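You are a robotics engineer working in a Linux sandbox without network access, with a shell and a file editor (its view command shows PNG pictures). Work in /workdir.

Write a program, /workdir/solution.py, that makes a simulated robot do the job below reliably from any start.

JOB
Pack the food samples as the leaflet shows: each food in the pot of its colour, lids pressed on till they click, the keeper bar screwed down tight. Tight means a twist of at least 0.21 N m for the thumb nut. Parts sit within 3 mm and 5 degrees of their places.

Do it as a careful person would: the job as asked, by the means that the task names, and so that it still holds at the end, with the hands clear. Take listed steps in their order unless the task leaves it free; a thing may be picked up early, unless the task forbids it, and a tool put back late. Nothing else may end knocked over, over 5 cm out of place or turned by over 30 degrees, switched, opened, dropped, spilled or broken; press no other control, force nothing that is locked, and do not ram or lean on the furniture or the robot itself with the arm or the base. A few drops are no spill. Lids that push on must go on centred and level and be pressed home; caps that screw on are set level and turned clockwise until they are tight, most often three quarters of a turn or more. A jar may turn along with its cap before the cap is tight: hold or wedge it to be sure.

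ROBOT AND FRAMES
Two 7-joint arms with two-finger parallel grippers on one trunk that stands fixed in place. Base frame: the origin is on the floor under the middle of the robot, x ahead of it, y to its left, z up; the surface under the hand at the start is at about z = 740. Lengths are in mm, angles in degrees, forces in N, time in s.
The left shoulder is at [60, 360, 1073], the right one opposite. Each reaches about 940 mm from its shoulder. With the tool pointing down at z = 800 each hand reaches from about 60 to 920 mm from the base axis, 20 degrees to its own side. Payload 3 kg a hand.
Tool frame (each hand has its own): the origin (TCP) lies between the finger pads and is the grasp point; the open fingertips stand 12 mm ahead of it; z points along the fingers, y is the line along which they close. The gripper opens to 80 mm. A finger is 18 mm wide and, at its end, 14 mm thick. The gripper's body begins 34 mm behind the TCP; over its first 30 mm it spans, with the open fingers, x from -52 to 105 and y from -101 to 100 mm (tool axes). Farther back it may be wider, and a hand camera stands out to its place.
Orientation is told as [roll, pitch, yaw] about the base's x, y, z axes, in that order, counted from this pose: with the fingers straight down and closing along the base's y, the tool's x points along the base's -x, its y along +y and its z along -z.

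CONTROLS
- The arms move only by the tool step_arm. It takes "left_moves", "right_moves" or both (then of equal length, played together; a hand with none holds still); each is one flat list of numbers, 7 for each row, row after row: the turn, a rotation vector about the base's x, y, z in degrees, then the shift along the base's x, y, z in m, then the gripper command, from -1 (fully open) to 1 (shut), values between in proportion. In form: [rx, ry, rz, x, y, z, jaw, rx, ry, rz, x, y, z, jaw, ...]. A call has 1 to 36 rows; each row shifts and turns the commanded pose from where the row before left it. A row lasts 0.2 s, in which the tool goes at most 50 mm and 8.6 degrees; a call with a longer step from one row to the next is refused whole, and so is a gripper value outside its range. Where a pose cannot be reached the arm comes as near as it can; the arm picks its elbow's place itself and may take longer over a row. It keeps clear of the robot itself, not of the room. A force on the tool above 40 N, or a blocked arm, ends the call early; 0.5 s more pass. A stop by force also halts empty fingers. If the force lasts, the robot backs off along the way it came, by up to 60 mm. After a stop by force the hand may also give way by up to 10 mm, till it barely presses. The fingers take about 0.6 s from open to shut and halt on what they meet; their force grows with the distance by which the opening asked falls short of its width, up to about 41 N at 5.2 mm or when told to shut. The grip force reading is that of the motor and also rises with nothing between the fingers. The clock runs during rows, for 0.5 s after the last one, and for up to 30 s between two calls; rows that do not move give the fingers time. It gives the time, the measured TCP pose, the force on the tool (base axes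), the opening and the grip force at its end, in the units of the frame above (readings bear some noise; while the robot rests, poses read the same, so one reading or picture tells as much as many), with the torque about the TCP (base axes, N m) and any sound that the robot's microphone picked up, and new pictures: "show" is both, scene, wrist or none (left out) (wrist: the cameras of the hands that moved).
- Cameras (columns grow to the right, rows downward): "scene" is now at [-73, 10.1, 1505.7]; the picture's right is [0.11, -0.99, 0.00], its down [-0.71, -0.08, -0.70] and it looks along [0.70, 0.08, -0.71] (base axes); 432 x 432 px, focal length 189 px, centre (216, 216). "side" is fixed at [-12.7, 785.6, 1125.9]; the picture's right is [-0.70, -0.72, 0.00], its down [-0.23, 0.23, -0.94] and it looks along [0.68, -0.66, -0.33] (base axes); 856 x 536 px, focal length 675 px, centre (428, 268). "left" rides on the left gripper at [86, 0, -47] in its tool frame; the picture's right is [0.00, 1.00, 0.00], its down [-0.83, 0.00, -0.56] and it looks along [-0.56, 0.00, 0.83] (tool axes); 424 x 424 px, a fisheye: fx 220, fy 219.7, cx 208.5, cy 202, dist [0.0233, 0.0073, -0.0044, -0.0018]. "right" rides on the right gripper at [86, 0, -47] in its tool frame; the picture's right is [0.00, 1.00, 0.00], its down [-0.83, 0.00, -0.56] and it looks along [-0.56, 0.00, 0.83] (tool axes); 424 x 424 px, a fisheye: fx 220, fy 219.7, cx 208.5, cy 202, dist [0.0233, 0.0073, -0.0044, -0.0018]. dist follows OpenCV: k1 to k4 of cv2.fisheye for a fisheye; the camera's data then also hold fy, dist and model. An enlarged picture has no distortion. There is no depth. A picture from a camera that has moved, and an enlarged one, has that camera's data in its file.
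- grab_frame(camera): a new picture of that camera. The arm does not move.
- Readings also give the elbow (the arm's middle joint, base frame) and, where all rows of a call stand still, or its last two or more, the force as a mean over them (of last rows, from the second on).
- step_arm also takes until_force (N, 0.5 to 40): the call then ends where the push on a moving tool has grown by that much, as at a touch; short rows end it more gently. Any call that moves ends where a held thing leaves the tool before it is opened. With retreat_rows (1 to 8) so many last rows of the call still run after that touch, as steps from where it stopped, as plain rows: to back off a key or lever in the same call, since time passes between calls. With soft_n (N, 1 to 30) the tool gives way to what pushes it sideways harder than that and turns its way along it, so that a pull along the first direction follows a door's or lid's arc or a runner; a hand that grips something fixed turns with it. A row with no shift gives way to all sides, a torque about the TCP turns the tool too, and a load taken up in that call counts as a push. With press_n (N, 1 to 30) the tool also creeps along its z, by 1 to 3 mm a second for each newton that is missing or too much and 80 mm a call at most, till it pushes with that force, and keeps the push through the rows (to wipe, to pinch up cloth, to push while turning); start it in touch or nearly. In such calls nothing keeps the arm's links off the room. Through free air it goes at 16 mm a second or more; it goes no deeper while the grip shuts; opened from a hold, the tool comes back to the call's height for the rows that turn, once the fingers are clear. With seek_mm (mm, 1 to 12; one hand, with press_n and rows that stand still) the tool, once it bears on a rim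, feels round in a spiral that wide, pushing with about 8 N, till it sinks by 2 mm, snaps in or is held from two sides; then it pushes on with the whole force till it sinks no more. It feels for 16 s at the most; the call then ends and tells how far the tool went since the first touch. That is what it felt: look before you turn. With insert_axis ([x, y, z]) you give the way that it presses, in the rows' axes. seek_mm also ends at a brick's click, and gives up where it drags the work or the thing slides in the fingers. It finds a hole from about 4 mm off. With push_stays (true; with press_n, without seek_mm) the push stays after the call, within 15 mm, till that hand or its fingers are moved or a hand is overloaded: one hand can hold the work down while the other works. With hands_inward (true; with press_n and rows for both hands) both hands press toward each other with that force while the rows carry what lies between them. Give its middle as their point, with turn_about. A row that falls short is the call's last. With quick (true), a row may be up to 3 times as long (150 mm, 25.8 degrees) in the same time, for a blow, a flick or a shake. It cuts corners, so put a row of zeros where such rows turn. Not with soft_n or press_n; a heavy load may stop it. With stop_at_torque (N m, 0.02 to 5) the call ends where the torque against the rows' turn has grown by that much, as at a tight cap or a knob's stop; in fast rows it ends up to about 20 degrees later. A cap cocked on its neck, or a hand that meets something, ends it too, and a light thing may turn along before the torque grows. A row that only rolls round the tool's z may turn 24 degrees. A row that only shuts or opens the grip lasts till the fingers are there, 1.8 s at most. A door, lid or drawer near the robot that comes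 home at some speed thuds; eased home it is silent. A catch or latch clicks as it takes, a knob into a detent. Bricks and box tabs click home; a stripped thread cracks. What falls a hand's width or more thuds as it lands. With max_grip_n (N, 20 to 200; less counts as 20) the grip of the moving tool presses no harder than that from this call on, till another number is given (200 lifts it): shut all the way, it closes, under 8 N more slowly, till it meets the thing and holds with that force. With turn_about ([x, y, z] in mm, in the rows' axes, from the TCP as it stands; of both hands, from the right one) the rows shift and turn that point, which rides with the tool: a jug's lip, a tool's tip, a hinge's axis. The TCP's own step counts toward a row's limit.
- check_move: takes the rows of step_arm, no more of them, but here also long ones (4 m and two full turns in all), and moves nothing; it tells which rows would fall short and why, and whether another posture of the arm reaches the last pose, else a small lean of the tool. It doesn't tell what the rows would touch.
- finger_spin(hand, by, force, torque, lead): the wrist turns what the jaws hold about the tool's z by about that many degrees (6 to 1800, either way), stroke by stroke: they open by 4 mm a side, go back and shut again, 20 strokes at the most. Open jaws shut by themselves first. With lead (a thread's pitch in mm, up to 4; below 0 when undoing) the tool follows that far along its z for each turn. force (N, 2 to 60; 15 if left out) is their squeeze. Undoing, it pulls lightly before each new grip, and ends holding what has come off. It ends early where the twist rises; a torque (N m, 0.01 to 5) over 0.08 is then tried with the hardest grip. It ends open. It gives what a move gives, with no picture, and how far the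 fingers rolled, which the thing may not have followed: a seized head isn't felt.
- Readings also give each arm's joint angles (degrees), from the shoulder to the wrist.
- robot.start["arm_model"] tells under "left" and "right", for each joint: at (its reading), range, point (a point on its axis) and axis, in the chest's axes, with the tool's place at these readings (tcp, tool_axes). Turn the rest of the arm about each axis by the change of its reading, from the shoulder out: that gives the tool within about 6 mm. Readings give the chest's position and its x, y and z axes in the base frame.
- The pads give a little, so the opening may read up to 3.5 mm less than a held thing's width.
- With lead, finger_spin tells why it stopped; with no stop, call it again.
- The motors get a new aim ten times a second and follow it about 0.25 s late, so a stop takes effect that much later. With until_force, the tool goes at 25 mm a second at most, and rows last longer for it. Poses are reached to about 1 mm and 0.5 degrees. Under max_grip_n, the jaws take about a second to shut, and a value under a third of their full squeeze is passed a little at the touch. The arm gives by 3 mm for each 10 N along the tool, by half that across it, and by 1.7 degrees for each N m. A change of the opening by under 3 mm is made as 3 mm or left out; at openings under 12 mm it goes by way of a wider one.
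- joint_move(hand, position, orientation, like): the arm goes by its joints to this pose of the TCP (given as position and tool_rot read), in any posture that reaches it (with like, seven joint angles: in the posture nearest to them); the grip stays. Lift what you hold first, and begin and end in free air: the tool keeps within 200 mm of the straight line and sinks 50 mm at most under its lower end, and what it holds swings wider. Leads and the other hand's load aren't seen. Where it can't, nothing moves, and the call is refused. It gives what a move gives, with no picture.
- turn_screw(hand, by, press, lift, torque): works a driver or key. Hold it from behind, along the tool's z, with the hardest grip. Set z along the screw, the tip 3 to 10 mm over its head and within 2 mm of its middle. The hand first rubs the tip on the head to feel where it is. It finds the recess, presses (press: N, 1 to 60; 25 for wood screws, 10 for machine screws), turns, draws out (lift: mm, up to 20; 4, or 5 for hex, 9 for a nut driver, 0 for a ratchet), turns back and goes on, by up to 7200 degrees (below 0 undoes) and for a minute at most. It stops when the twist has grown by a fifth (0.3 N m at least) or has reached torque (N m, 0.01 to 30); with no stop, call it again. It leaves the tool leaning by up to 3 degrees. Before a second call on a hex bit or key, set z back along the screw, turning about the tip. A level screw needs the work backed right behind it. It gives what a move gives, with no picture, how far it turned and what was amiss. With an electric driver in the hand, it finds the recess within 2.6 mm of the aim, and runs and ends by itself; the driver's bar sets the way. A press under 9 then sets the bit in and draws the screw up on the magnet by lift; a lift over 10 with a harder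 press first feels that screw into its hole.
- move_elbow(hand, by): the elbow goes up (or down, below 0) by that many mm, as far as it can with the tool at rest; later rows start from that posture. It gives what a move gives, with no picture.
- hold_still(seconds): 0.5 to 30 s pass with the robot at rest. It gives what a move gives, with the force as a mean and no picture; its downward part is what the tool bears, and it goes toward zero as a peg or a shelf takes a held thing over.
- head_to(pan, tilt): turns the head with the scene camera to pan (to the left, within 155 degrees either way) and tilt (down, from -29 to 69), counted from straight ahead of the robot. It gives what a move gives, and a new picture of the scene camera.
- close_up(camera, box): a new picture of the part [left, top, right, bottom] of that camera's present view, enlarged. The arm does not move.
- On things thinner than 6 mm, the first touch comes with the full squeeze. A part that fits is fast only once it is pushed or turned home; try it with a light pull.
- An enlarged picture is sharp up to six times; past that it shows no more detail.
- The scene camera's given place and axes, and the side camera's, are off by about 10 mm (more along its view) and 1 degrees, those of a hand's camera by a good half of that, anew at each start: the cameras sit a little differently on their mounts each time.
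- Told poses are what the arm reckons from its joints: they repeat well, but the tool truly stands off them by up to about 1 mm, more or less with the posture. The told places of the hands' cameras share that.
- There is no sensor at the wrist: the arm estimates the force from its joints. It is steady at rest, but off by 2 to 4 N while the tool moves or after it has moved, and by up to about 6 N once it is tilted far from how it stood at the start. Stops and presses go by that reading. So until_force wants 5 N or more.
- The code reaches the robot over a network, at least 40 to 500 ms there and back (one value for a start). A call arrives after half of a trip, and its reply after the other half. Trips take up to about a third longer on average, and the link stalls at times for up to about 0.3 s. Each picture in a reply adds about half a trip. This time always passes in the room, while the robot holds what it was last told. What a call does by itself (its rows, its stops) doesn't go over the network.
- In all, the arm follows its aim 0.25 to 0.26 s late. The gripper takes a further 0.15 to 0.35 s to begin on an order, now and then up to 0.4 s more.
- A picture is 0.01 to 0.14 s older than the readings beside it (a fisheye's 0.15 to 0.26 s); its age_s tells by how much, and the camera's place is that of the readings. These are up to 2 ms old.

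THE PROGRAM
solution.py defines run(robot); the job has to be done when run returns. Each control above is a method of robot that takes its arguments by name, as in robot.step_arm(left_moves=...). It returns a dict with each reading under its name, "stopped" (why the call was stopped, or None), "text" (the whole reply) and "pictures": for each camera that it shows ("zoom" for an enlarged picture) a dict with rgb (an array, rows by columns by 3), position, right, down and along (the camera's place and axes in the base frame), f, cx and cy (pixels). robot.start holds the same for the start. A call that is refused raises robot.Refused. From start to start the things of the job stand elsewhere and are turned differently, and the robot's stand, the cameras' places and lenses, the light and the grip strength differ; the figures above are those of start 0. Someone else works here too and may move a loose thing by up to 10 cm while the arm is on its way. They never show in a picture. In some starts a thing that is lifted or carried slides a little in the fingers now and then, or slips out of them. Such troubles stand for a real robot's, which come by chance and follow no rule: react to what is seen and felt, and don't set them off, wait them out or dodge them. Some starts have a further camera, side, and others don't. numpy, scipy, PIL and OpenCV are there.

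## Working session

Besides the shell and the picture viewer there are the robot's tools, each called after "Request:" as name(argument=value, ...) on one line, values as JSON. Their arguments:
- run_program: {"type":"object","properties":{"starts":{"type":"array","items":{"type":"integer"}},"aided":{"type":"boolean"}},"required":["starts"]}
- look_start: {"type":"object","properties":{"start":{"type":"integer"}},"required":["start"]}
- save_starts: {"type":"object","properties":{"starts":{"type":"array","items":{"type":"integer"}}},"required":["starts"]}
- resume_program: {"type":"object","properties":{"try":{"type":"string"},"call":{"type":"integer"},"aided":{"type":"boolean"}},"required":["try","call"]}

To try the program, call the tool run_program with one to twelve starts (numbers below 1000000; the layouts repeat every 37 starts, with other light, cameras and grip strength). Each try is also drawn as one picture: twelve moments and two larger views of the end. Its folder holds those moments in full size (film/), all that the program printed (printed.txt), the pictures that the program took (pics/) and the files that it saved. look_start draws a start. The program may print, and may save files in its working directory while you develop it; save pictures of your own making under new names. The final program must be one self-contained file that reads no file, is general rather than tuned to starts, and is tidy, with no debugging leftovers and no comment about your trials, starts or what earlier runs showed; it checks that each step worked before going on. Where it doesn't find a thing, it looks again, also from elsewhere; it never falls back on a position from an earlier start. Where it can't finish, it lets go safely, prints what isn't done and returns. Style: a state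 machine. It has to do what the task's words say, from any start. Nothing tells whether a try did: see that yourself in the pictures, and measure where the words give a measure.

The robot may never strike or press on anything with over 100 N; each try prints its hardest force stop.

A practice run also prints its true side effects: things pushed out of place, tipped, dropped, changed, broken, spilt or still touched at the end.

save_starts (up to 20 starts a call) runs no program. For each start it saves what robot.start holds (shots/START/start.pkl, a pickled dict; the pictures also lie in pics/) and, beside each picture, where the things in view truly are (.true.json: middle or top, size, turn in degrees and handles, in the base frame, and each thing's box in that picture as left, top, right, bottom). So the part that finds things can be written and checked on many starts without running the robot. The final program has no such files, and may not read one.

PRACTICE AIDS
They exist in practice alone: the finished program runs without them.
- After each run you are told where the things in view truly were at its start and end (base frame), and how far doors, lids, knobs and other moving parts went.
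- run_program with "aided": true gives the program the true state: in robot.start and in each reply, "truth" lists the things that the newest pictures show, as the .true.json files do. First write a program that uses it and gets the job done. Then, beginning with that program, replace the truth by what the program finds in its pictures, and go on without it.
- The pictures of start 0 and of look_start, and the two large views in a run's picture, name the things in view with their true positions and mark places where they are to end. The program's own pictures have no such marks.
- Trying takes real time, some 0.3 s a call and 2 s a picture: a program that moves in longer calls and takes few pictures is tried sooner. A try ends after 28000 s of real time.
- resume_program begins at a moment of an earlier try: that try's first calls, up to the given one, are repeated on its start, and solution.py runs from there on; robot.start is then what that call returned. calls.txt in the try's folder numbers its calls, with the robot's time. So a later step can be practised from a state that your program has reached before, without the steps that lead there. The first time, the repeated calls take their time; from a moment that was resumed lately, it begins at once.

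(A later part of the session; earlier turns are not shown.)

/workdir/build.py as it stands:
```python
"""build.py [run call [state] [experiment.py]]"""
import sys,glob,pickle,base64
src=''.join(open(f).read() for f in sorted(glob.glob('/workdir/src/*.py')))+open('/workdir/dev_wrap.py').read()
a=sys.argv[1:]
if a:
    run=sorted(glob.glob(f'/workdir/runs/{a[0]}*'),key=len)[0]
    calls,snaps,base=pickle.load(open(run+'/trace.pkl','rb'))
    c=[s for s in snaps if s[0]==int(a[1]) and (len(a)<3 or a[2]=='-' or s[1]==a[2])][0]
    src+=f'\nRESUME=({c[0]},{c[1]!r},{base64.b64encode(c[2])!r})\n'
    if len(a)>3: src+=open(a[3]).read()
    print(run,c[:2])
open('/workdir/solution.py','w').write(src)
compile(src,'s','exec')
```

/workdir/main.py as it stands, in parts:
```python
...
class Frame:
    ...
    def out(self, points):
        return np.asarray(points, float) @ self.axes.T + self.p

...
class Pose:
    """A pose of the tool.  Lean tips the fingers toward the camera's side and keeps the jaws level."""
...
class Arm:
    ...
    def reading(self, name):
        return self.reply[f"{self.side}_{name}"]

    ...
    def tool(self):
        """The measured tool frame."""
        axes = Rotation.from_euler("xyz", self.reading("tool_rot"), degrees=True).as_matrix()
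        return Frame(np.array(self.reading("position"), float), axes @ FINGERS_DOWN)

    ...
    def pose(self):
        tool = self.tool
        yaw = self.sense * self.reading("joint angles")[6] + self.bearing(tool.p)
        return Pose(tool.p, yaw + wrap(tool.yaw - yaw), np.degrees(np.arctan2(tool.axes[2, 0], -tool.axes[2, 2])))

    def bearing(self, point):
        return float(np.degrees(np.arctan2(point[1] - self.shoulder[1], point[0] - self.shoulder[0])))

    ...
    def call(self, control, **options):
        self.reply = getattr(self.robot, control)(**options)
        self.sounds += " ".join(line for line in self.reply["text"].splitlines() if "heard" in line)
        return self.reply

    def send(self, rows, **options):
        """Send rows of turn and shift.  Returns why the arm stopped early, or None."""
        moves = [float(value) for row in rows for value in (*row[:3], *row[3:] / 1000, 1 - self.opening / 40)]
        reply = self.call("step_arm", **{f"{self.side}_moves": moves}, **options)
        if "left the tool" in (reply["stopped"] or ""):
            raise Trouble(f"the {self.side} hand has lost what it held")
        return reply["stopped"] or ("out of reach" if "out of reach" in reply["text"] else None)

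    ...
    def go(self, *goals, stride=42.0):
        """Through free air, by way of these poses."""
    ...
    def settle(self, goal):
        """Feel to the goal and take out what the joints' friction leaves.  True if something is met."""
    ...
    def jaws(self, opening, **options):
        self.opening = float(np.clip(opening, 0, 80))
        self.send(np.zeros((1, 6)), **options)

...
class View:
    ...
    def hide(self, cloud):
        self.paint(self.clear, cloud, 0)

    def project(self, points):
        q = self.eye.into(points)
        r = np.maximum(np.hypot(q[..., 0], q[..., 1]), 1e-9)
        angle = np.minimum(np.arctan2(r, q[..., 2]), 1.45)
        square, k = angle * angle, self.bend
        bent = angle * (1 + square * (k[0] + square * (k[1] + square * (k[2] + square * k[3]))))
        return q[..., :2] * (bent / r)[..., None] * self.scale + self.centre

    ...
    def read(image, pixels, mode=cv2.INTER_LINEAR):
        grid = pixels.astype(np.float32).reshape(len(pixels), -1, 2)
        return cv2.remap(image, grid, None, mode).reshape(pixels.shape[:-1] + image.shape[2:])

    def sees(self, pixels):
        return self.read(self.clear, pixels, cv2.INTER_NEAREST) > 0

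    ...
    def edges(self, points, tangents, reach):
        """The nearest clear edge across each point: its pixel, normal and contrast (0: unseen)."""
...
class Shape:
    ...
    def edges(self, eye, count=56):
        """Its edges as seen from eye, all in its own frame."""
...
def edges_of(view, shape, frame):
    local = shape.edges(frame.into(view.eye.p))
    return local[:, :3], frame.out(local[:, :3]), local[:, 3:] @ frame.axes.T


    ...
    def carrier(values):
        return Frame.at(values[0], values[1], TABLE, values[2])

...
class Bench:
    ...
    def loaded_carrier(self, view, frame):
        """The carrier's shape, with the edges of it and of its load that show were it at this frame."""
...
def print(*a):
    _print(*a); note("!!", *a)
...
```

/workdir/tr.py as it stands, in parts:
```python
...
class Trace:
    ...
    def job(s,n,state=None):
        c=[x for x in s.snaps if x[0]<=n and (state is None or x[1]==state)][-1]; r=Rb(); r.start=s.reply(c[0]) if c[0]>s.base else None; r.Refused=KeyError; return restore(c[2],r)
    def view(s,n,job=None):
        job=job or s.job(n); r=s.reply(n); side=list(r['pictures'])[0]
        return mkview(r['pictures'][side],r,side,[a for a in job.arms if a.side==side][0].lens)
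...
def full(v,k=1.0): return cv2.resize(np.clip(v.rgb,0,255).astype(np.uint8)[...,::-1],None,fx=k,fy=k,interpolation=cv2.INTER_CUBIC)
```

Request:
resume_program(try="runs/024_start5", call=56)

```text
start 5: the program ran to its end; ended at 452 s after 154 calls; force stops 0; side effects: none; picture: runs/029_start5/film.png
truly, at the start (base frame, mm): sample carrier middle [733.0, 21.0, 782.0], turned 0.0 degrees; white sample pot middle [728.0, 260.0, 762.0], turned -21.0 degrees; rice ball middle [536.0, -298.0, 756.0], turned -86.0 degrees; brown sample pot middle [814.0, 390.0, 762.0], turned -160.0 degrees; chicken bite middle [617.0, -239.0, 755.0], turned -72.0 degrees; orange sample pot middle [759.0, 559.0, 762.0], turned -67.0 degrees; carrot round middle [562.0, -156.0, 755.0], turned -100.0 degrees; yellow sample pot middle [827.0, 238.0, 762.0], turned -169.0 degrees; small corn round middle [549.0, -227.0, 754.0], turned -93.0 degrees; green sample pot middle [866.0, 506.0, 762.0], turned 30.0 degrees; chayote cube middle [630.0, -169.0, 755.0], turned -79.0 degrees; red sample pot middle [641.0, 264.0, 762.0], turned -88.0 degrees; watermelon cube middle [604.0, -310.0, 755.0], turned -65.0 degrees; keeper bar middle [771.0, -221.0, 757.0], turned -108.0 degrees; pot lid middle [660.0, 348.0, 747.0], turned -22.0 degrees; pot lid middle [511.0, 417.0, 747.0], turned -79.0 degrees
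truly, at the end (base frame, mm): sample carrier middle [764.0, 105.0, 782.0], turned -51.0 degrees; white sample pot middle [748.0, 286.0, 762.0], turned -14.0 degrees; rice ball middle [536.0, -298.0, 756.0], turned -86.0 degrees; brown sample pot middle [814.0, 390.0, 762.0], turned -160.0 degrees; chicken bite middle [617.0, -239.0, 755.0], turned -72.0 degrees; orange sample pot middle [759.0, 559.0, 762.0], turned -67.0 degrees; carrot round middle [562.0, -156.0, 755.0], turned -100.0 degrees; yellow sample pot middle [827.0, 238.0, 762.0], turned -169.0 degrees; small corn round middle [549.0, -227.0, 754.0], turned -93.0 degrees; green sample pot middle [866.0, 506.0, 762.0], turned 30.0 degrees; chayote cube middle [630.0, -169.0, 755.0], turned -79.0 degrees; red sample pot middle [641.0, 264.0, 762.0], turned -88.0 degrees; watermelon cube middle [604.0, -310.0, 755.0], turned -65.0 degrees; keeper bar middle [771.0, -221.0, 757.0], turned -108.0 degrees; pot lid middle [660.0, 348.0, 747.0], turned -22.0 degrees; pot lid middle [511.0, 417.0, 747.0], turned -79.0 degrees

open 0.08 2101:0.09 2104:0.12 2106:0.14 2108:0.08 2110:0.04 2111:0.07 2114:0.06 2116:0.06 2118:0.05 2120:0.06 2122:0.05 2124:0.05 2125:0.07 2128:0.14 2130:0.17 2132:0.17 2134:0.14 2136:0.13 2137:0.16 2140:0.10 2142:0.08 2144:0.05 2146:0.04 2147:0.06 2149:0.13 2152:0.16 2154:0.17 2155:0.17 2158:0.14 2160:0.16 2162:0.13 2163:0.20 2165:0.20 2168:0.26 2169:0.36 =0.17
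back open 0.19 2168:0.01 2166:0.06 2164:0.10 2162:0.15 2160:0.14 2158:0.20 2156:0.14 2154:0.22 2152:0.19 2150:0.11 2148:0.10 2146:0.12 2144:0.11 2142:0.12 2140:0.10 2138:0.04 2136:0.10 2134:0.05 2131:0.08 2130:0.07 2128:0.03 2126:0.06 =-0.02 
open 0.08 2128:0.11 2130:0.13 2132:0.15 2134:0.10 2135:0.12 2137:0.15 2140:0.21 2142:0.18 2144:0.14 2145:0.11 2147:0.13 2150:0.17 2152:0.14 2154:0.15 2156:0.11 2157:0.11 2160:0.20 2162:0.25 2164:0.21 2166:0.21 2168:0.23 2170:0.27 2171:0.34 2173:0.36 2175:0.27 2177:0.28 2179:0.33 2181:0.36 2183:0.23 2185:0.33 2187:0.36 2189:0.33 2191:0.31 2193:0.27 2195:0.33 2197:0.33 2199:0.31 2201:0.29 2203:0.37 2205:0.33 2207:0.20 2209:0.30 2211:0.29 2213:0.33 2215:0.36 2217:0.35 2219:0.34 2221:0.34 2223:0.39 2225:0.41 2227:0.26 2229:0.34 2231:0.22 2233:0.18 2235:0.24 2237:0.21 2239:0.19 2241:0.25 2243:0.31 2245:0.28 =0.23
back open 0.05 2244:-0.02 2242:-0.22 2240:-0.22 2238:-0.18 2236:-0.16 2234:-0.10 2232:-0.03 2230:-0.03 2228:-0.07 2226:-0.10 2224:0.00 2222:0.00 2220:0.07 2218:0.12 2216:0.18 2214:0.17 2212:0.15 2210:0.15 2208:0.20 2206:0.17 2204:0.15 2202:0.15 =0.02
```

```bash
cd /workdir && grep -o "[-0-9]* [-0-9.~]* F\[[^]]*\] *heard: [a-z, ]*\|open[^|]*" runs/020_start5/printed.txt | head -20; cat > x4.py <<'EOF'
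def experiment(j,s):
    a=j.arm; out=[]; total=0
    a.opening=44; p=a.pose; y=a.bearing(p.p)+a.roll_range[1]-15; a.go(Pose(p.p,y,0)); a.settle(Pose(np.array([*j.bench.carrier.p[:2],p.p[2]]),y-6,0))
    y0=a.pose.yaw; a.sounds=''
    def snd():
        s=a.sounds; a.sounds=''; return (' P%d'%s.count('pop') if 'pop' in s else '')+(' S%d'%s.count('snap') if 'snap' in s else '')+(' CRACK' if 'crack' in s else '')
    def step(d):
        a.send([np.array([0,0,-d,0,0,-d/288.])]); out.append('%.0f:%.2f%s'%(total+y0-a.pose.yaw,a.reading('torque')[2],snd())); return a.reading('torque')[2]
    def release():
        t=a.reading('torque')[2]; a.jaws(40); out.append('=%.2f%s'%(t-a.reading('torque')[2],snd())); a.call('hold_still',seconds=3); out.append('wait'+snd()+'\n')
    for lim in (0.25,0.4,0.45,0.45):
        base=a.reading('torque')[2]; out.append('open %.2f'%base); a.jaws(0,max_grip_n=200)
        for k in range(25):
            if step(2.5)>base+lim: break
        release()
    out.append('back open %.2f'%a.reading('torque')[2]); a.jaws(0)
    for k in range(24): step(-2.)
    release()
    print(' '.join(out))
EOF
python3 build.py 025_start17 589 TIGHTEN x4.py
```

```text
/workdir/runs/025_start17 (589, 'TIGHTEN')
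```

Request:
resume_program(try="runs/025_start17", call=589)

```text
start 17: the program ran to its end; ended at 1467 s after 87 calls; force stops 0; side effects: none; picture: runs/030_start17/film.png
truly, at the start (base frame, mm): sample carrier middle [614.0, 136.0, 782.0], turned -92.0 degrees; white sample pot middle [723.0, 457.0, 762.0], turned -24.0 degrees; rice ball middle [456.0, -250.0, 756.0], turned -75.0 degrees; brown sample pot middle [428.0, 120.0, 762.0], turned 31.0 degrees; chicken bite middle [524.0, -176.0, 755.0], turned -61.0 degrees; orange sample pot middle [503.0, 552.0, 762.0], turned 125.0 degrees; carrot round middle [452.0, -105.0, 755.0], turned -89.0 degrees; yellow sample pot middle [693.0, 334.0, 762.0], turned -90.0 degrees; small corn round middle [454.0, -177.0, 754.0], turned -82.0 degrees; green sample pot middle [662.0, 584.0, 762.0], turned 71.0 degrees; chayote cube middle [522.0, -104.0, 755.0], turned -68.0 degrees; red sample pot middle [613.0, 458.0, 762.0], turned 163.0 degrees; watermelon cube middle [526.0, -248.0, 755.0], turned -54.0 degrees; keeper bar middle [666.0, -198.0, 757.0], turned -82.0 degrees; pot lid middle [401.0, 593.0, 747.0], turned 51.0 degrees; pot lid middle [428.0, 405.0, 747.0], turned 45.0 degrees
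truly, at the end (base frame, mm): sample carrier middle [613.0, 137.0, 782.0], turned -92.0 degrees; white sample pot middle [663.0, 216.0, 769.0], turned 4.0 degrees; rice ball middle [656.0, 217.0, 763.0], turned -86.0 degrees; brown sample pot middle [660.0, 135.0, 769.0], turned 39.0 degrees; chicken bite middle [664.0, 132.0, 763.0], turned -97.0 degrees; orange sample pot middle [656.0, 53.0, 770.0], turned 116.0 degrees; carrot round middle [656.0, 53.0, 762.0], turned -94.0 degrees; yellow sample pot middle [571.0, 221.0, 770.0], turned -93.0 degrees; small corn round middle [566.0, 221.0, 762.0], turned -64.0 degrees; green sample pot middle [567.0, 139.0, 770.0], turned 49.0 degrees; chayote cube middle [565.0, 137.0, 762.0], turned -90.0 degrees; red sample pot middle [563.0, 56.0, 770.0], turned 144.0 degrees; watermelon cube middle [567.0, 59.0, 763.0], turned -4.0 degrees; keeper bar middle [614.0, 137.0, 801.0], turned -93.0 degrees; pot lid middle [572.0, 221.0, 790.0], turned 47.0 degrees; pot lid middle [567.0, 139.0, 790.0], turned 23.0 degrees
open 0.26 2:0.36 5:0.31 7:0.46 9:0.44 12:0.40 14:0.43 17:0.63 P1 =0.32 S1 wait
 open 0.30 19:0.37 22:0.31 P3 25:0.37 S3 28:0.24 30:0.32 32:0.44 35:0.34 37:0.33 40:0.36 42:0.31 45:0.36 47:0.28 49:0.31 52:0.45 55:0.48 57:0.54 P1 60:0.45 S1 62:0.43 65:0.46 67:0.63 P2 69:0.79 =0.65 S2 wait
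 open 0.13 72:0.54 74:0.43 77:0.55 P2 79:0.74 =0.54 S2 wait
 open 0.20 82:0.57 P2 85:0.40 87:0.58 89:0.37 92:0.40 94:0.45 97:0.25 100:0.18 102:0.18 104:0.35 107:0.59 109:0.57 112:0.69 =0.46 S2 wait
 back open 0.23 111:0.15 109:0.29 107:0.08 105:0.07 103:0.07 101:-0.02 99:0.00 97:0.00 95:0.13 93:0.12 91:0.00 89:0.10 87:0.10 85:0.08 83:0.21 81:0.12 79:0.15 77:0.13 75:0.07 73:0.21 71:0.24 69:0.10 67:0.20 65:0.12 =-0.05 wait
```

```bash
cd /workdir; for s in 9 13 2 16; do echo "== $s"; grep -B7 -m1 "!! carry: the carrier" runs/025_start$s/log.txt | cut -c1-130; done; echo; grep -h "carrier 4 " runs/025*/log.txt | python3 -c "
import sys,re,numpy as np
R=np.array([[float(x) for x in re.findall(r'-?\d+\.?\d*',l)] for l in sys.stdin])
print(len(R)); print(np.histogram(R[:,6],np.arange(0,1.05,.1))[0]); ok=R[:,6]>.55; print(np.percentile(np.hypot(R[ok,2],R[ok,3]),[50,90,99,100]),np.percentile(abs(R[ok,5]),[50,90,99,100]))"
python3 - <<'EOF'
from tr import *
import re
ims=[]
for s in (9,13,2,16,6,17):
    T=Trace(f'025_start{s}'); L=open(T.d+'/log.txt').read().splitlines()
    i=[k for k,l in enumerate(L) if '!! carry: the carrier' in l][0]
    n=int(re.findall(r'\d+',[l for l in L[:i] if 'in hand' in l][-1])[0])
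    j=T.job(n-1); v=T.view(n,j); v.hide((v.tool@j.held).out(j.part.shape.hull))
    im=full(v); sh=j.bench.loaded_carrier(v,j.bench.carrier); _,P,Tn=edges_of(v,sh,j.bench.carrier); uv=v.project(P)
    f,nr,c=v.edges(P,Tn,1.5); miss=np.abs(((uv-f)*nr).sum(1))
    for p,ok,cc,m in zip(uv,v.sees(uv),c,miss):
        if ok: cv2.circle(im,tuple(int(x) for x in p.round()),1,(0,255,0) if cc>5 and m<0.8 else (0,0,255),-1)
    cv2.putText(im,f'{s}:{n}',(5,20),0,.6,(0,255,255),2); ims.append(im)
cv2.imwrite('v.png',np.vstack([np.hstack(ims[:3]),np.hstack(ims[3:6])]))
EOF
```

```text
== 9
   [356] held [-0.62  0.1  15.2 ] [0.02 1.14 0.  ] 0.78 83
[358] CARRY  t=768
   [360] in hand [0.26 0.15 0.44] 1.21 0.78 0.82 83 55.60
   [360] carrier 4 [-0.67 -0.33  0.  ] 0.50 0.49 257 0.23
   [360] carrier 24 [-0.67 -0.33  0.  ] 0.50 0.49 257 0.23
   [360] carrier 112 [-0.71 -0.31  0.  ] 0.53 0.48 258 0.23
   [362] carrier 4 [-0.88 -0.14  0.  ] 0.51 0.82 439 0.48
   [362] !! carry: the carrier has to be approached anew
== 13
   [411] held [ 1.23  0.42 15.76] [-0.29  0.82  0.  ] 0.78 83
[413] CARRY  t=715
   [415] in hand [-0.06 -0.4  -0.35] 0.00 0.69 0.66 82 56.10
   [415] carrier 4 [ 0.22 -0.63  0.  ] -0.68 0.52 349 0.44
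   [415] carrier 24 [ 0.22 -0.63  0.  ] -0.68 0.52 349 0.44
   [415] carrier 112 [ 0.97 -0.93  0.  ] -1.02 0.51 348 0.44
   [417] carrier 4 [ 0.09 -0.69  0.  ] -0.49 0.75 510 0.46
   [417] !! carry: the carrier has to be approached anew
== 2
   [338] held [-0.15  0.36 14.8 ] [-0.51  0.16  0.  ] 0.60 83
[340] CARRY  t=755
   [342] in hand [ 0.12 -0.03 -0.64] 0.13 0.83 0.80 83 56.00
   [342] carrier 4 [0.34 0.49 0.  ] -0.28 0.53 196 0.38
   [342] carrier 24 [0.34 0.49 0.  ] -0.28 0.53 196 0.38
   [342] carrier 112 [0.34 0.49 0.  ] -0.28 0.53 196 0.38
   [344] carrier 4 [-0.04 -0.22  0.  ] 0.09 0.79 338 0.67
   [344] !! carry: the carrier has to be approached anew
== 16
   [487] carrier 112 [-48.77 -98.85   0.  ] 31.42 0.18 187 0.02
   [489] carrier 4 [-5.22  2.48  0.  ] 1.44 0.05 42 0.02
   [489] carrier 24 [-16.66 -23.64   0.  ] 4.99 0.07 64 0.02
   [489] carrier 112 [-37.67 -69.25   0.  ] -37.43 0.15 181 0.00
   [491] carrier 4 [-1.62 -0.57  0.  ] -0.96 0.36 214 0.04
   [491] carrier 24 [-1.62 -0.57  0.  ] -0.96 0.36 214 0.04
   [491] carrier 112 [-1.62 -0.57  0.  ] -0.96 0.36 214 0.04
   [491] !! carry: the carrier is not in sight

450
[  8   9   5  12  21  27  59 119 103  87]
[0.38600518 1.00008974 1.79667211 2.45415973] [0.06   0.25   0.6408 1.05  ]
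```

View /workdir/v.png

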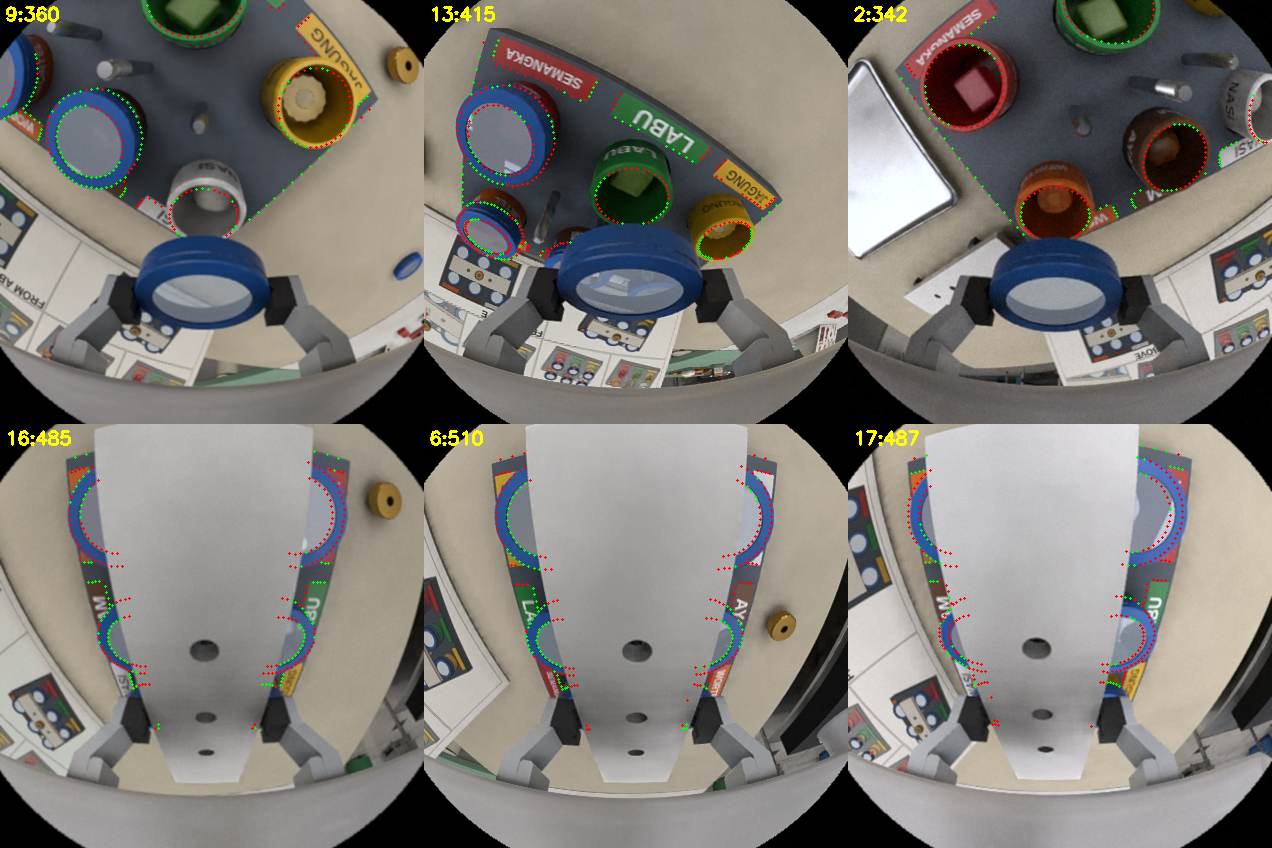

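```bash
cd /workdir && python3 -c "
s=open('runs/020_start5/printed.txt').read(); import re
print([(x[:14].strip(),x.count('pop'),x.count('snap')) for x in s.split('|') if 'pop' in x or 'snap' in x]); print(s[-260:])"; for s in 2 11; do echo "== $s"; grep -A200 -m1 "plan keeper" runs/025_start$s/log.txt | grep -v "carrier \(4\|24\|112\)\|RECOVER\|support\|sight" | cut -c1-190 | head -16; done; grep -h "plan keeper" runs/025*/log.txt | cut -c1-140; cat t13.py | head -30; sed -n 1,30p t11.py
```

```text
[('-147 0.45~0.1', 7, 3), ('-159 0.41~0.0', 1, 1), ('-183 0.48~0.1', 0, 1), ('-187 0.44~0.0', 1, 0), ('-191 0.33~0.1', 0, 1), ('heard: snap,', 0, 3)]
   | -172 0.12~0.03 F[ 0 -1  0]   | -175 0.39~0.09 F[ 2 -1  0]   | -179 0.60~0.09 F[ 0 -1  0]   | -183 0.48~0.10 F[-1 -1 -1]  snap  | -187 0.44~0.08 F[-1 -2 -2]  pop  | -191 0.33~0.11 F[ 0 -1 -2]  snap  | heard: snap, snap, snap | -196 0.05~0.03 F[ 0 -1  0]  

== 2
   [502] plan keeper bar right 7.51 <[ 720. -155.  768.] y96 l0> <[625. 101. 812.] y89 l0> None
   [505] score 0.87
[505] GRASP  t=1076
   [510] gripped 53.80 54.00 32.60 [-0.35  0.75 -0.1 ]
   [511] held [ 0.32 -0.62 15.4 ] [0.3  0.55 0.  ] 0.58 81
[513] CARRY  t=1092
   [514] << step_arm None right hand out of reach, approached as far as the arm can: row 6 (row 6: joint 1 at its end (1 is at the shoulder); short by 38.0 mm and 1.0 degrees)
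   [514] !! carry: the right arm stopped: out of reach
[515] CARRY  t=1097
   [516] << step_arm None right hand out of reach, approached as far as the arm can: row 1 (row 1: joint 1 at its end (1 is at the shoulder); short by 39.0 mm and 1.0 degrees)
   [516] !! carry: the right arm stopped: out of reach
[517] CARRY  t=1100
   [518] << step_arm None right hand out of reach, approached as far as the arm can: row 1 (row 1: joint 1 at its end (1 is at the shoulder); short by 38.0 mm and 1.0 degrees)
   [518] !! carry: the right arm stopped: out of reach
[519] CARRY  t=1103
   [520] << step_arm None right hand out of reach, approached as far as the arm can: row 1 (row 1: joint 1 at its end (1 is at the shoulder); short by 38.0 mm and 1.0 degrees)
== 11
   [491] plan keeper bar right 7.25 <[ 772. -157.  768.] y74 l0> <[607. 143. 811.] y95 l0> None
   [494] score 1.00
[494] GRASP  t=975
   [499] gripped 53.60 54.00 37.10 [-0.23 -0.6  -0.1 ]
   [500] held [-1.43 -0.24 15.41] [0.39 0.79 0.  ] 0.80 82
[502] CARRY  t=990
   [504] in hand [-0.13  0.02  0.44] 0.01 1.00 1.00 82 53.60
[511] CARRY  t=1033
   [513] in hand [-0.09  0.05  0.41] 0.00 1.00 0.99 82 53.60
[520] CARRY  t=1078
   [522] in hand [-0.29 -0.49  0.59] 0.10 1.00 0.99 82 53.60
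[522] SET_DOWN  t=1082
   [523] << step_arm stopped in row 20 (right hand): the force on the tool changed by as much as was asked; the commanded pose now lies on the row's line, as far along as the tool got
   [523] !! set_down: something is in the way of the keeper bar
[525] CARRY  t=1093
   [527] in hand [ 0.01 -0.36  0.47] 0.27 1.00 0.98 82 53.60
   [491] plan keeper bar right 7.25 <[ 772. -157.  768.] y74 l0> <[607. 143. 811.] y95 l0> None
   [532] plan keeper bar right 6.99 <[ 751. -139.  756.] y-7 l0> <[607. 143. 811.] y95 l0> None
   [542] plan keeper bar right 9.85 <[ 741. -136.  768.] y172 l0> <[607. 143. 811.] y95 l0> None
   [547] plan keeper bar right 8.08 <[ 751. -140.  768.] y173 l0> <[607. 143. 811.] y95 l0> None
   [556] plan keeper bar right 9.66 <[ 745. -141.  768.] y174 l0> <[607. 143. 811.] y95 l0> None
   [472] plan keeper bar right 7.27 <[ 662. -231.  768.] y85 l0> <[597.  48. 812.] y75 l0> None
   [508] plan keeper bar left 7.02 <[420. 281. 756.] y-13 l0> <[597.  48. 812.] y-105 l0> None
   [544] plan keeper bar left 6.89 <[420. 280. 756.] y-80 l0> <[597.  48. 812.] y-105 l0> None
   [579] plan keeper bar left 6.89 <[420. 280. 756.] y-80 l0> <[597.  48. 812.] y-105 l0> None
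   [474] plan keeper bar right 7.58 <[ 667. -199.  768.] y98 l0> <[614. 135. 811.] y87 l0> None
   [510] plan keeper bar right 7.35 <[391. 310. 756.] y-9 l0> <[614. 135. 811.] y87 l0> None
   [502] plan keeper bar right 7.51 <[ 720. -155.  768.] y96 l0> <[625. 101. 812.] y89 l0> None
   [487] plan keeper bar right 10.28 <[ 702. -311.  768.] y95 l0> <[666. -44. 812.] y91 l0> None
   [497] plan keeper bar right 7.39 <[ 663. -256.  768.] y86 l0> <[578.  43. 812.] y90 l0> None
   [533] plan keeper bar left 6.75 <[480. 310. 756.] y-12 l0> <[578.  43. 812.] y-90 l0> None
   [460] plan keeper bar right 7.16 <[ 640. -201.  768.] y84 l0> <[595. 112. 812.] y83 l0> None
from off import *
class R: pass
for s in range(37):
    r=R(); r.start=pickle.load(open(f'shots/{s}/start.pkl','rb')); arms=[Arm(r,'left'),Arm(r,'right')]
    T={t['name']:t for t in truth(s)}
    if 'keeper bar' not in T: print(s,'nobar'); continue
    t=T['keeper bar']; F=Frame.at(*t['centre'][:2],752,t['yaw'])
    def st(a,fr):
        x,y,z=fr.into(a.shoulder); return np.hypot(np.hypot(x,y)-88,z+207)
    a=arms[1]; o=[]
    for off in (-80,-40,0,40,80):
        o.append(st(a,Pose(F.out([off,0,15.5]),F.yaw).frame))
    c=T['sample carrier']; C=Frame.at(*c['centre'][:2],796,c['yaw'])
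    if o[2]>670 or st(a,Pose(C.out([0,0,15.5]),C.yaw).frame)>690: print(s,t['centre'],t['yaw'],np.round(o),'bearing',round(a.bearing(F.p)),'place',[round(st(b,Pose(C.out([0,0,15.5]),C.yaw).frame)) for b in arms],c['centre'],c['yaw'])
from off import *
NM={'carrot round':'orange','chicken bite':'brown','rice ball':'white','watermelon cube':'red','chayote cube':'green','small corn round':'yellow'}
class R: pass
for s in (map(int,sys.argv[1:]) if sys.argv[1:] else range(37)):
    r=R(); r.start=pickle.load(open(f'shots/{s}/start.pkl','rb')); arms=[Arm(r,'left'),Arm(r,'right')]
    B=Bench(); T=truth(s); k=0; t0=time.time()
    for t in T:
        n=t['name']; F=Frame.at(*t['centre'][:2],t['foot_top_z'][0],t['yaw'])
        if n=='sample carrier': B.carrier=F
        elif 'sample pot' in n: B.pots[n.split()[0]].frame=F
        elif n in NM: B.foods[NM[n]].frame=F
        elif 'bar' in n: B.bar.frame=F
        elif 'lid' in n and k<6: B.lids[k].frame=F; k+=1
    B.tray=Frame.at(*np.mean([f.frame.p for f in B.foods.values()],0)[:2],740,B.foods['orange'].frame.yaw)
    B.stood=[p.frame.p for p in B.parts if p.frame]
    P=Planner(B,arms); out=[]; l0=B.lids[0].frame
    steps=[(B.pots[c],(*WELLS[c],7),[]) for c in WELLS]+[(B.foods[c],(*WELLS[c],45),[B.pots[c]]) for c in WELLS]+[(B.lids[i],(*WELLS[c],43),[B.pots[c]]) for i,c in enumerate(WELLS)]+[(B.bar,(0,0,56),B.lids),(B.nut,(0,0,66),[B.bar])]
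    for part,at,ben in steps:
        if part.frame is None: part.frame=Frame.at(*l0.p)
        seat=B.carrier@Frame.at(*at); txt=''
        for i in range(3):
            pl=P.plan(part,seat,ben)
            if pl is None: txt+='NONE'; break
            txt+=pl.arm.side[0]+(str(pl.pick.lean) if pl.pick.lean else ''); pl.arm.pose=pl.place
            if pl.stop is None: break
            part.frame=pl.stop; txt+='>'
        part.frame=seat if part.kind!='food' else seat.moved([0,0,-34]); part.seated=True; out.append(txt)
    print(s,' '.join(out[:6]),'|',' '.join(out[6:12]),'|',' '.join(out[12:18]),'|',*out[18:],'%.0fs'%(time.time()-t0),flush=True)
```

```bash
cd /workdir; ls; wc -l src/*; cat build.py; cat dev_wrap.py
```

```text
ba0.pkl
ba0.py
ba1.py
build.py
cal1.pkl
cal12.pkl
cal20.pkl
cal24.pkl
cal25.pkl
cal34.pkl
cal5.pkl
cal8.pkl
col0.py
dev_collect.py
dev_wrap.py
lf0.py
lf1.py
lf2.py
lib0.py
lib1.py
main.py
meas.py
mont.py
off.py
pics
runs
sg1.pkl
sg12.pkl
sg20.pkl
sg24.pkl
sg25.pkl
sg34.pkl
sg5.pkl
sg8.pkl
shots
solution.py
src
src_v1
start0
t1.py
t10.py
t11.py
t12.py
t13.py
t2.py
t20.py
t3.py
t4.py
t5.py
t6.py
t7.py
t8.py
t9.py
tr.py
truth.py
v.png
v2.png
vis0.py
x1.py
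x2.py
x3.py
x4.py
x5.py
  101 src/a_head.py
  166 src/b_arm.py
  140 src/c_view.py
  168 src/d_shapes.py
  400 src/e_bench.py
  223 src/f_plan.py
  479 src/g_job.py
 1677 total
"""build.py [run call [state] [experiment.py]]"""
import sys,glob,pickle,base64
src=''.join(open(f).read() for f in sorted(glob.glob('/workdir/src/*.py')))+open('/workdir/dev_wrap.py').read()
a=sys.argv[1:]
if a:
    run=sorted(glob.glob(f'/workdir/runs/{a[0]}*'),key=len)[0]
    calls,snaps,base=pickle.load(open(run+'/trace.pkl','rb'))
    c=[s for s in snaps if s[0]==int(a[1]) and (len(a)<3 or a[2]=='-' or s[1]==a[2])][0]
    src+=f'\nRESUME=({c[0]},{c[1]!r},{base64.b64encode(c[2])!r})\n'
    if len(a)>3: src+=open(a[3]).read()
    print(run,c[:2])
open('/workdir/solution.py','w').write(src)
compile(src,'s','exec')


# ======== development wrapper
import pickle, io, base64, time, traceback
np.set_printoptions(suppress=True, linewidth=220, precision=2)
_LOG, _SNAP, _CALLS = [], [], []
_SHAPES = {"POT": POT, "LID": LID, "NUT": NUT, "BAR": BAR, **{k: v[1] for k, v in FOODS.items()}}
def _fmt(v):
    if isinstance(v, Pose): return f"<{v.p.round(0)} y{v.yaw:.0f} l{v.lean:.0f}>"
    if isinstance(v, (float, np.floating)): return f"{v:.2f}"
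    return str(v)
def note(*a): _LOG.append(f"   [{len(_CALLS)+_BASE[0]}] " + " ".join(map(_fmt, a)))
_BASE = [0]
_print = print
def print(*a):
    _print(*a); note("!!", *a)
class _Proxy:
    def __init__(s, r): s.r, s.start, s.Refused = r, r.start, r.Refused
    def __getattr__(s, n):
        def f(**k):
            rep = getattr(s.r, n)(**k)
            _CALLS.append((n, k, {a: ({c: {x: y for x, y in p.items() if x != "rgb"} for c, p in b.items()} if a == "pictures" else b) for a, b in rep.items()}))
            extra = [l for l in rep["text"].splitlines() if "heard" in l or "reach" in l]
            if rep["stopped"] or extra: note("<<", n, rep["stopped"], *extra)
            return rep
        return f
class _P(pickle.Pickler):
    def persistent_id(s, o):
        if isinstance(o, _Proxy): return "robot"
        if isinstance(o, Shape): return next(k for k, v in _SHAPES.items() if v is o)
        if isinstance(o, View): return "view"
        if isinstance(o, dict) and "text" in o and "stopped" in o or isinstance(o, dict) and "arm_model" in o: return "reply"
        if isinstance(o, type) and o.__name__ in ("Job","Arm","Bench","Planner","Part","Frame","Pose","Lens","Plan","Step","State","Fit") : return "cls " + o.__name__
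def restore(blob, robot):
    class U(pickle.Unpickler):
        def persistent_load(s, k):
            if k.startswith("cls "): return globals()[k[4:]]
            return {"robot": robot, "view": None, "reply": robot.start, **_SHAPES}[k]
    job = U(io.BytesIO(blob)).load()
    class R: start = {**_MODEL, **(robot.start or {})}; Refused = robot.Refused
    if robot.start:
        R.start["arm_model"] = _MODEL["arm_model"]
        fresh = Job(R)
        for new, old in [(fresh, job), (fresh.bench, job.bench), (fresh.planner, job.planner), *zip(fresh.arms, job.arms)]:
            for k, v in vars(new).items():
                if k not in vars(old) or k == "roll_range": setattr(old, k, v)
    return job
_enter = Job.enter
def _traced(self, state):
    b = io.BytesIO(); _P(b).dump(self); _SNAP.append((len(_CALLS) + _BASE[0], state.name, b.getvalue()))
    _LOG.append(f"[{len(_CALLS)+_BASE[0]}] {state.name} {tuple(self.todo[0]) if self.todo and state.name in ('CHOOSE',) else ''} t={_CALLS[-1][2]['time'] if _CALLS else 0:.0f}")
    return _enter(self, state)
Job.enter = _traced
RESUME = None
_MODEL = {'arm_model': {'left': {'at': [11.53, 13.68, 4.18, 106.82, -1.13, 59.46, 16.17], 'range': [[-164.0, 164.0], [-99.0, 99.0], [-164.0, 164.0], [6.0, 174.0], [-164.0, 164.0], [-33.0, 179.0], [-209.0, 119.0]], 'point': [[60.0, 360.0, 0.0], [60.0, 360.0, 0.0], [133.2, 345.1, 307.0], [210.3, 323.2, 287.6], [568.9, 220.9, 164.0], [568.9, 220.9, 164.0], [653.5, 196.3, 57.2]], 'axis': [[0.0, 0.0, -1.0], [0.1999, 0.9798, 0.0], [-0.2317, 0.0473, -0.9716], [0.2688, 0.963, -0.0173], [-0.8279, 0.2402, 0.5069], [0.2784, 0.9605, -0.0003], [-0.0012, 0.0006, 1.0]], 'slides': [False, False, False, False, False, False, False], 'tcp': [653.6, 196.3, -42.8], 'tool_axes': [[-1.0, 0.0, -0.0012], [0.0, 1.0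, -0.0006], [0.0012, -0.0006, -1.0]]}, 'right': {'at': [-1.08, -8.04, 0.59, 129.79, 0.08, 58.26, -0.53], 'range': [[-164.0, 164.0], [-99.0, 99.0], [-164.0, 164.0], [6.0, 174.0], [-164.0, 164.0], [-33.0, 179.0], [-209.0, 119.0]], 'point': [[60.0, -360.0, 0.0], [60.0, -360.0, 0.0], [15.8, -359.2, 312.9], [97.5, -359.9, 324.4], [467.4, -363.3, 192.5], [467.4, -363.3, 192.5], [555.4, -364.2, 85.5]], 'axis': [[0.0, 0.0, 1.0], [0.0189, 0.9998, 0.0], [-0.1399, 0.0026, 0.9902], [0.0088, 1.0, -0.0014], [0.8503, -0.0082, -0.5262], [0.0095, 1.0, -0.0002], [-0.0001, -0.0002, -1.0]], 'slides': [False, False, False, False, False, False, False], 'tcp': [555.4, -364.2, -14.5], 'tool_axes': [[-1.0, 0.0003, 0.0001], [0.0003, 1.0, -0.0002], [-0.0001, -0.0002, -1.0]]}}}
def run(robot):
    robot = _Proxy(robot)
    try:
        if RESUME:
            _BASE[0] = RESUME[0]; job = restore(base64.b64decode(RESUME[2]), robot)
            globals().get("experiment", lambda j, s: j.run(s))(job, State[RESUME[1]])
        else: Job(robot).run()
    except Exception:
        _print(traceback.format_exc()[-700:]); _LOG.append(traceback.format_exc())
    finally:
        open("log.txt", "w").write("\n".join(_LOG) + "\n")
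        pickle.dump((_CALLS, _SNAP, _BASE[0]), open("trace.pkl", "wb"))
```

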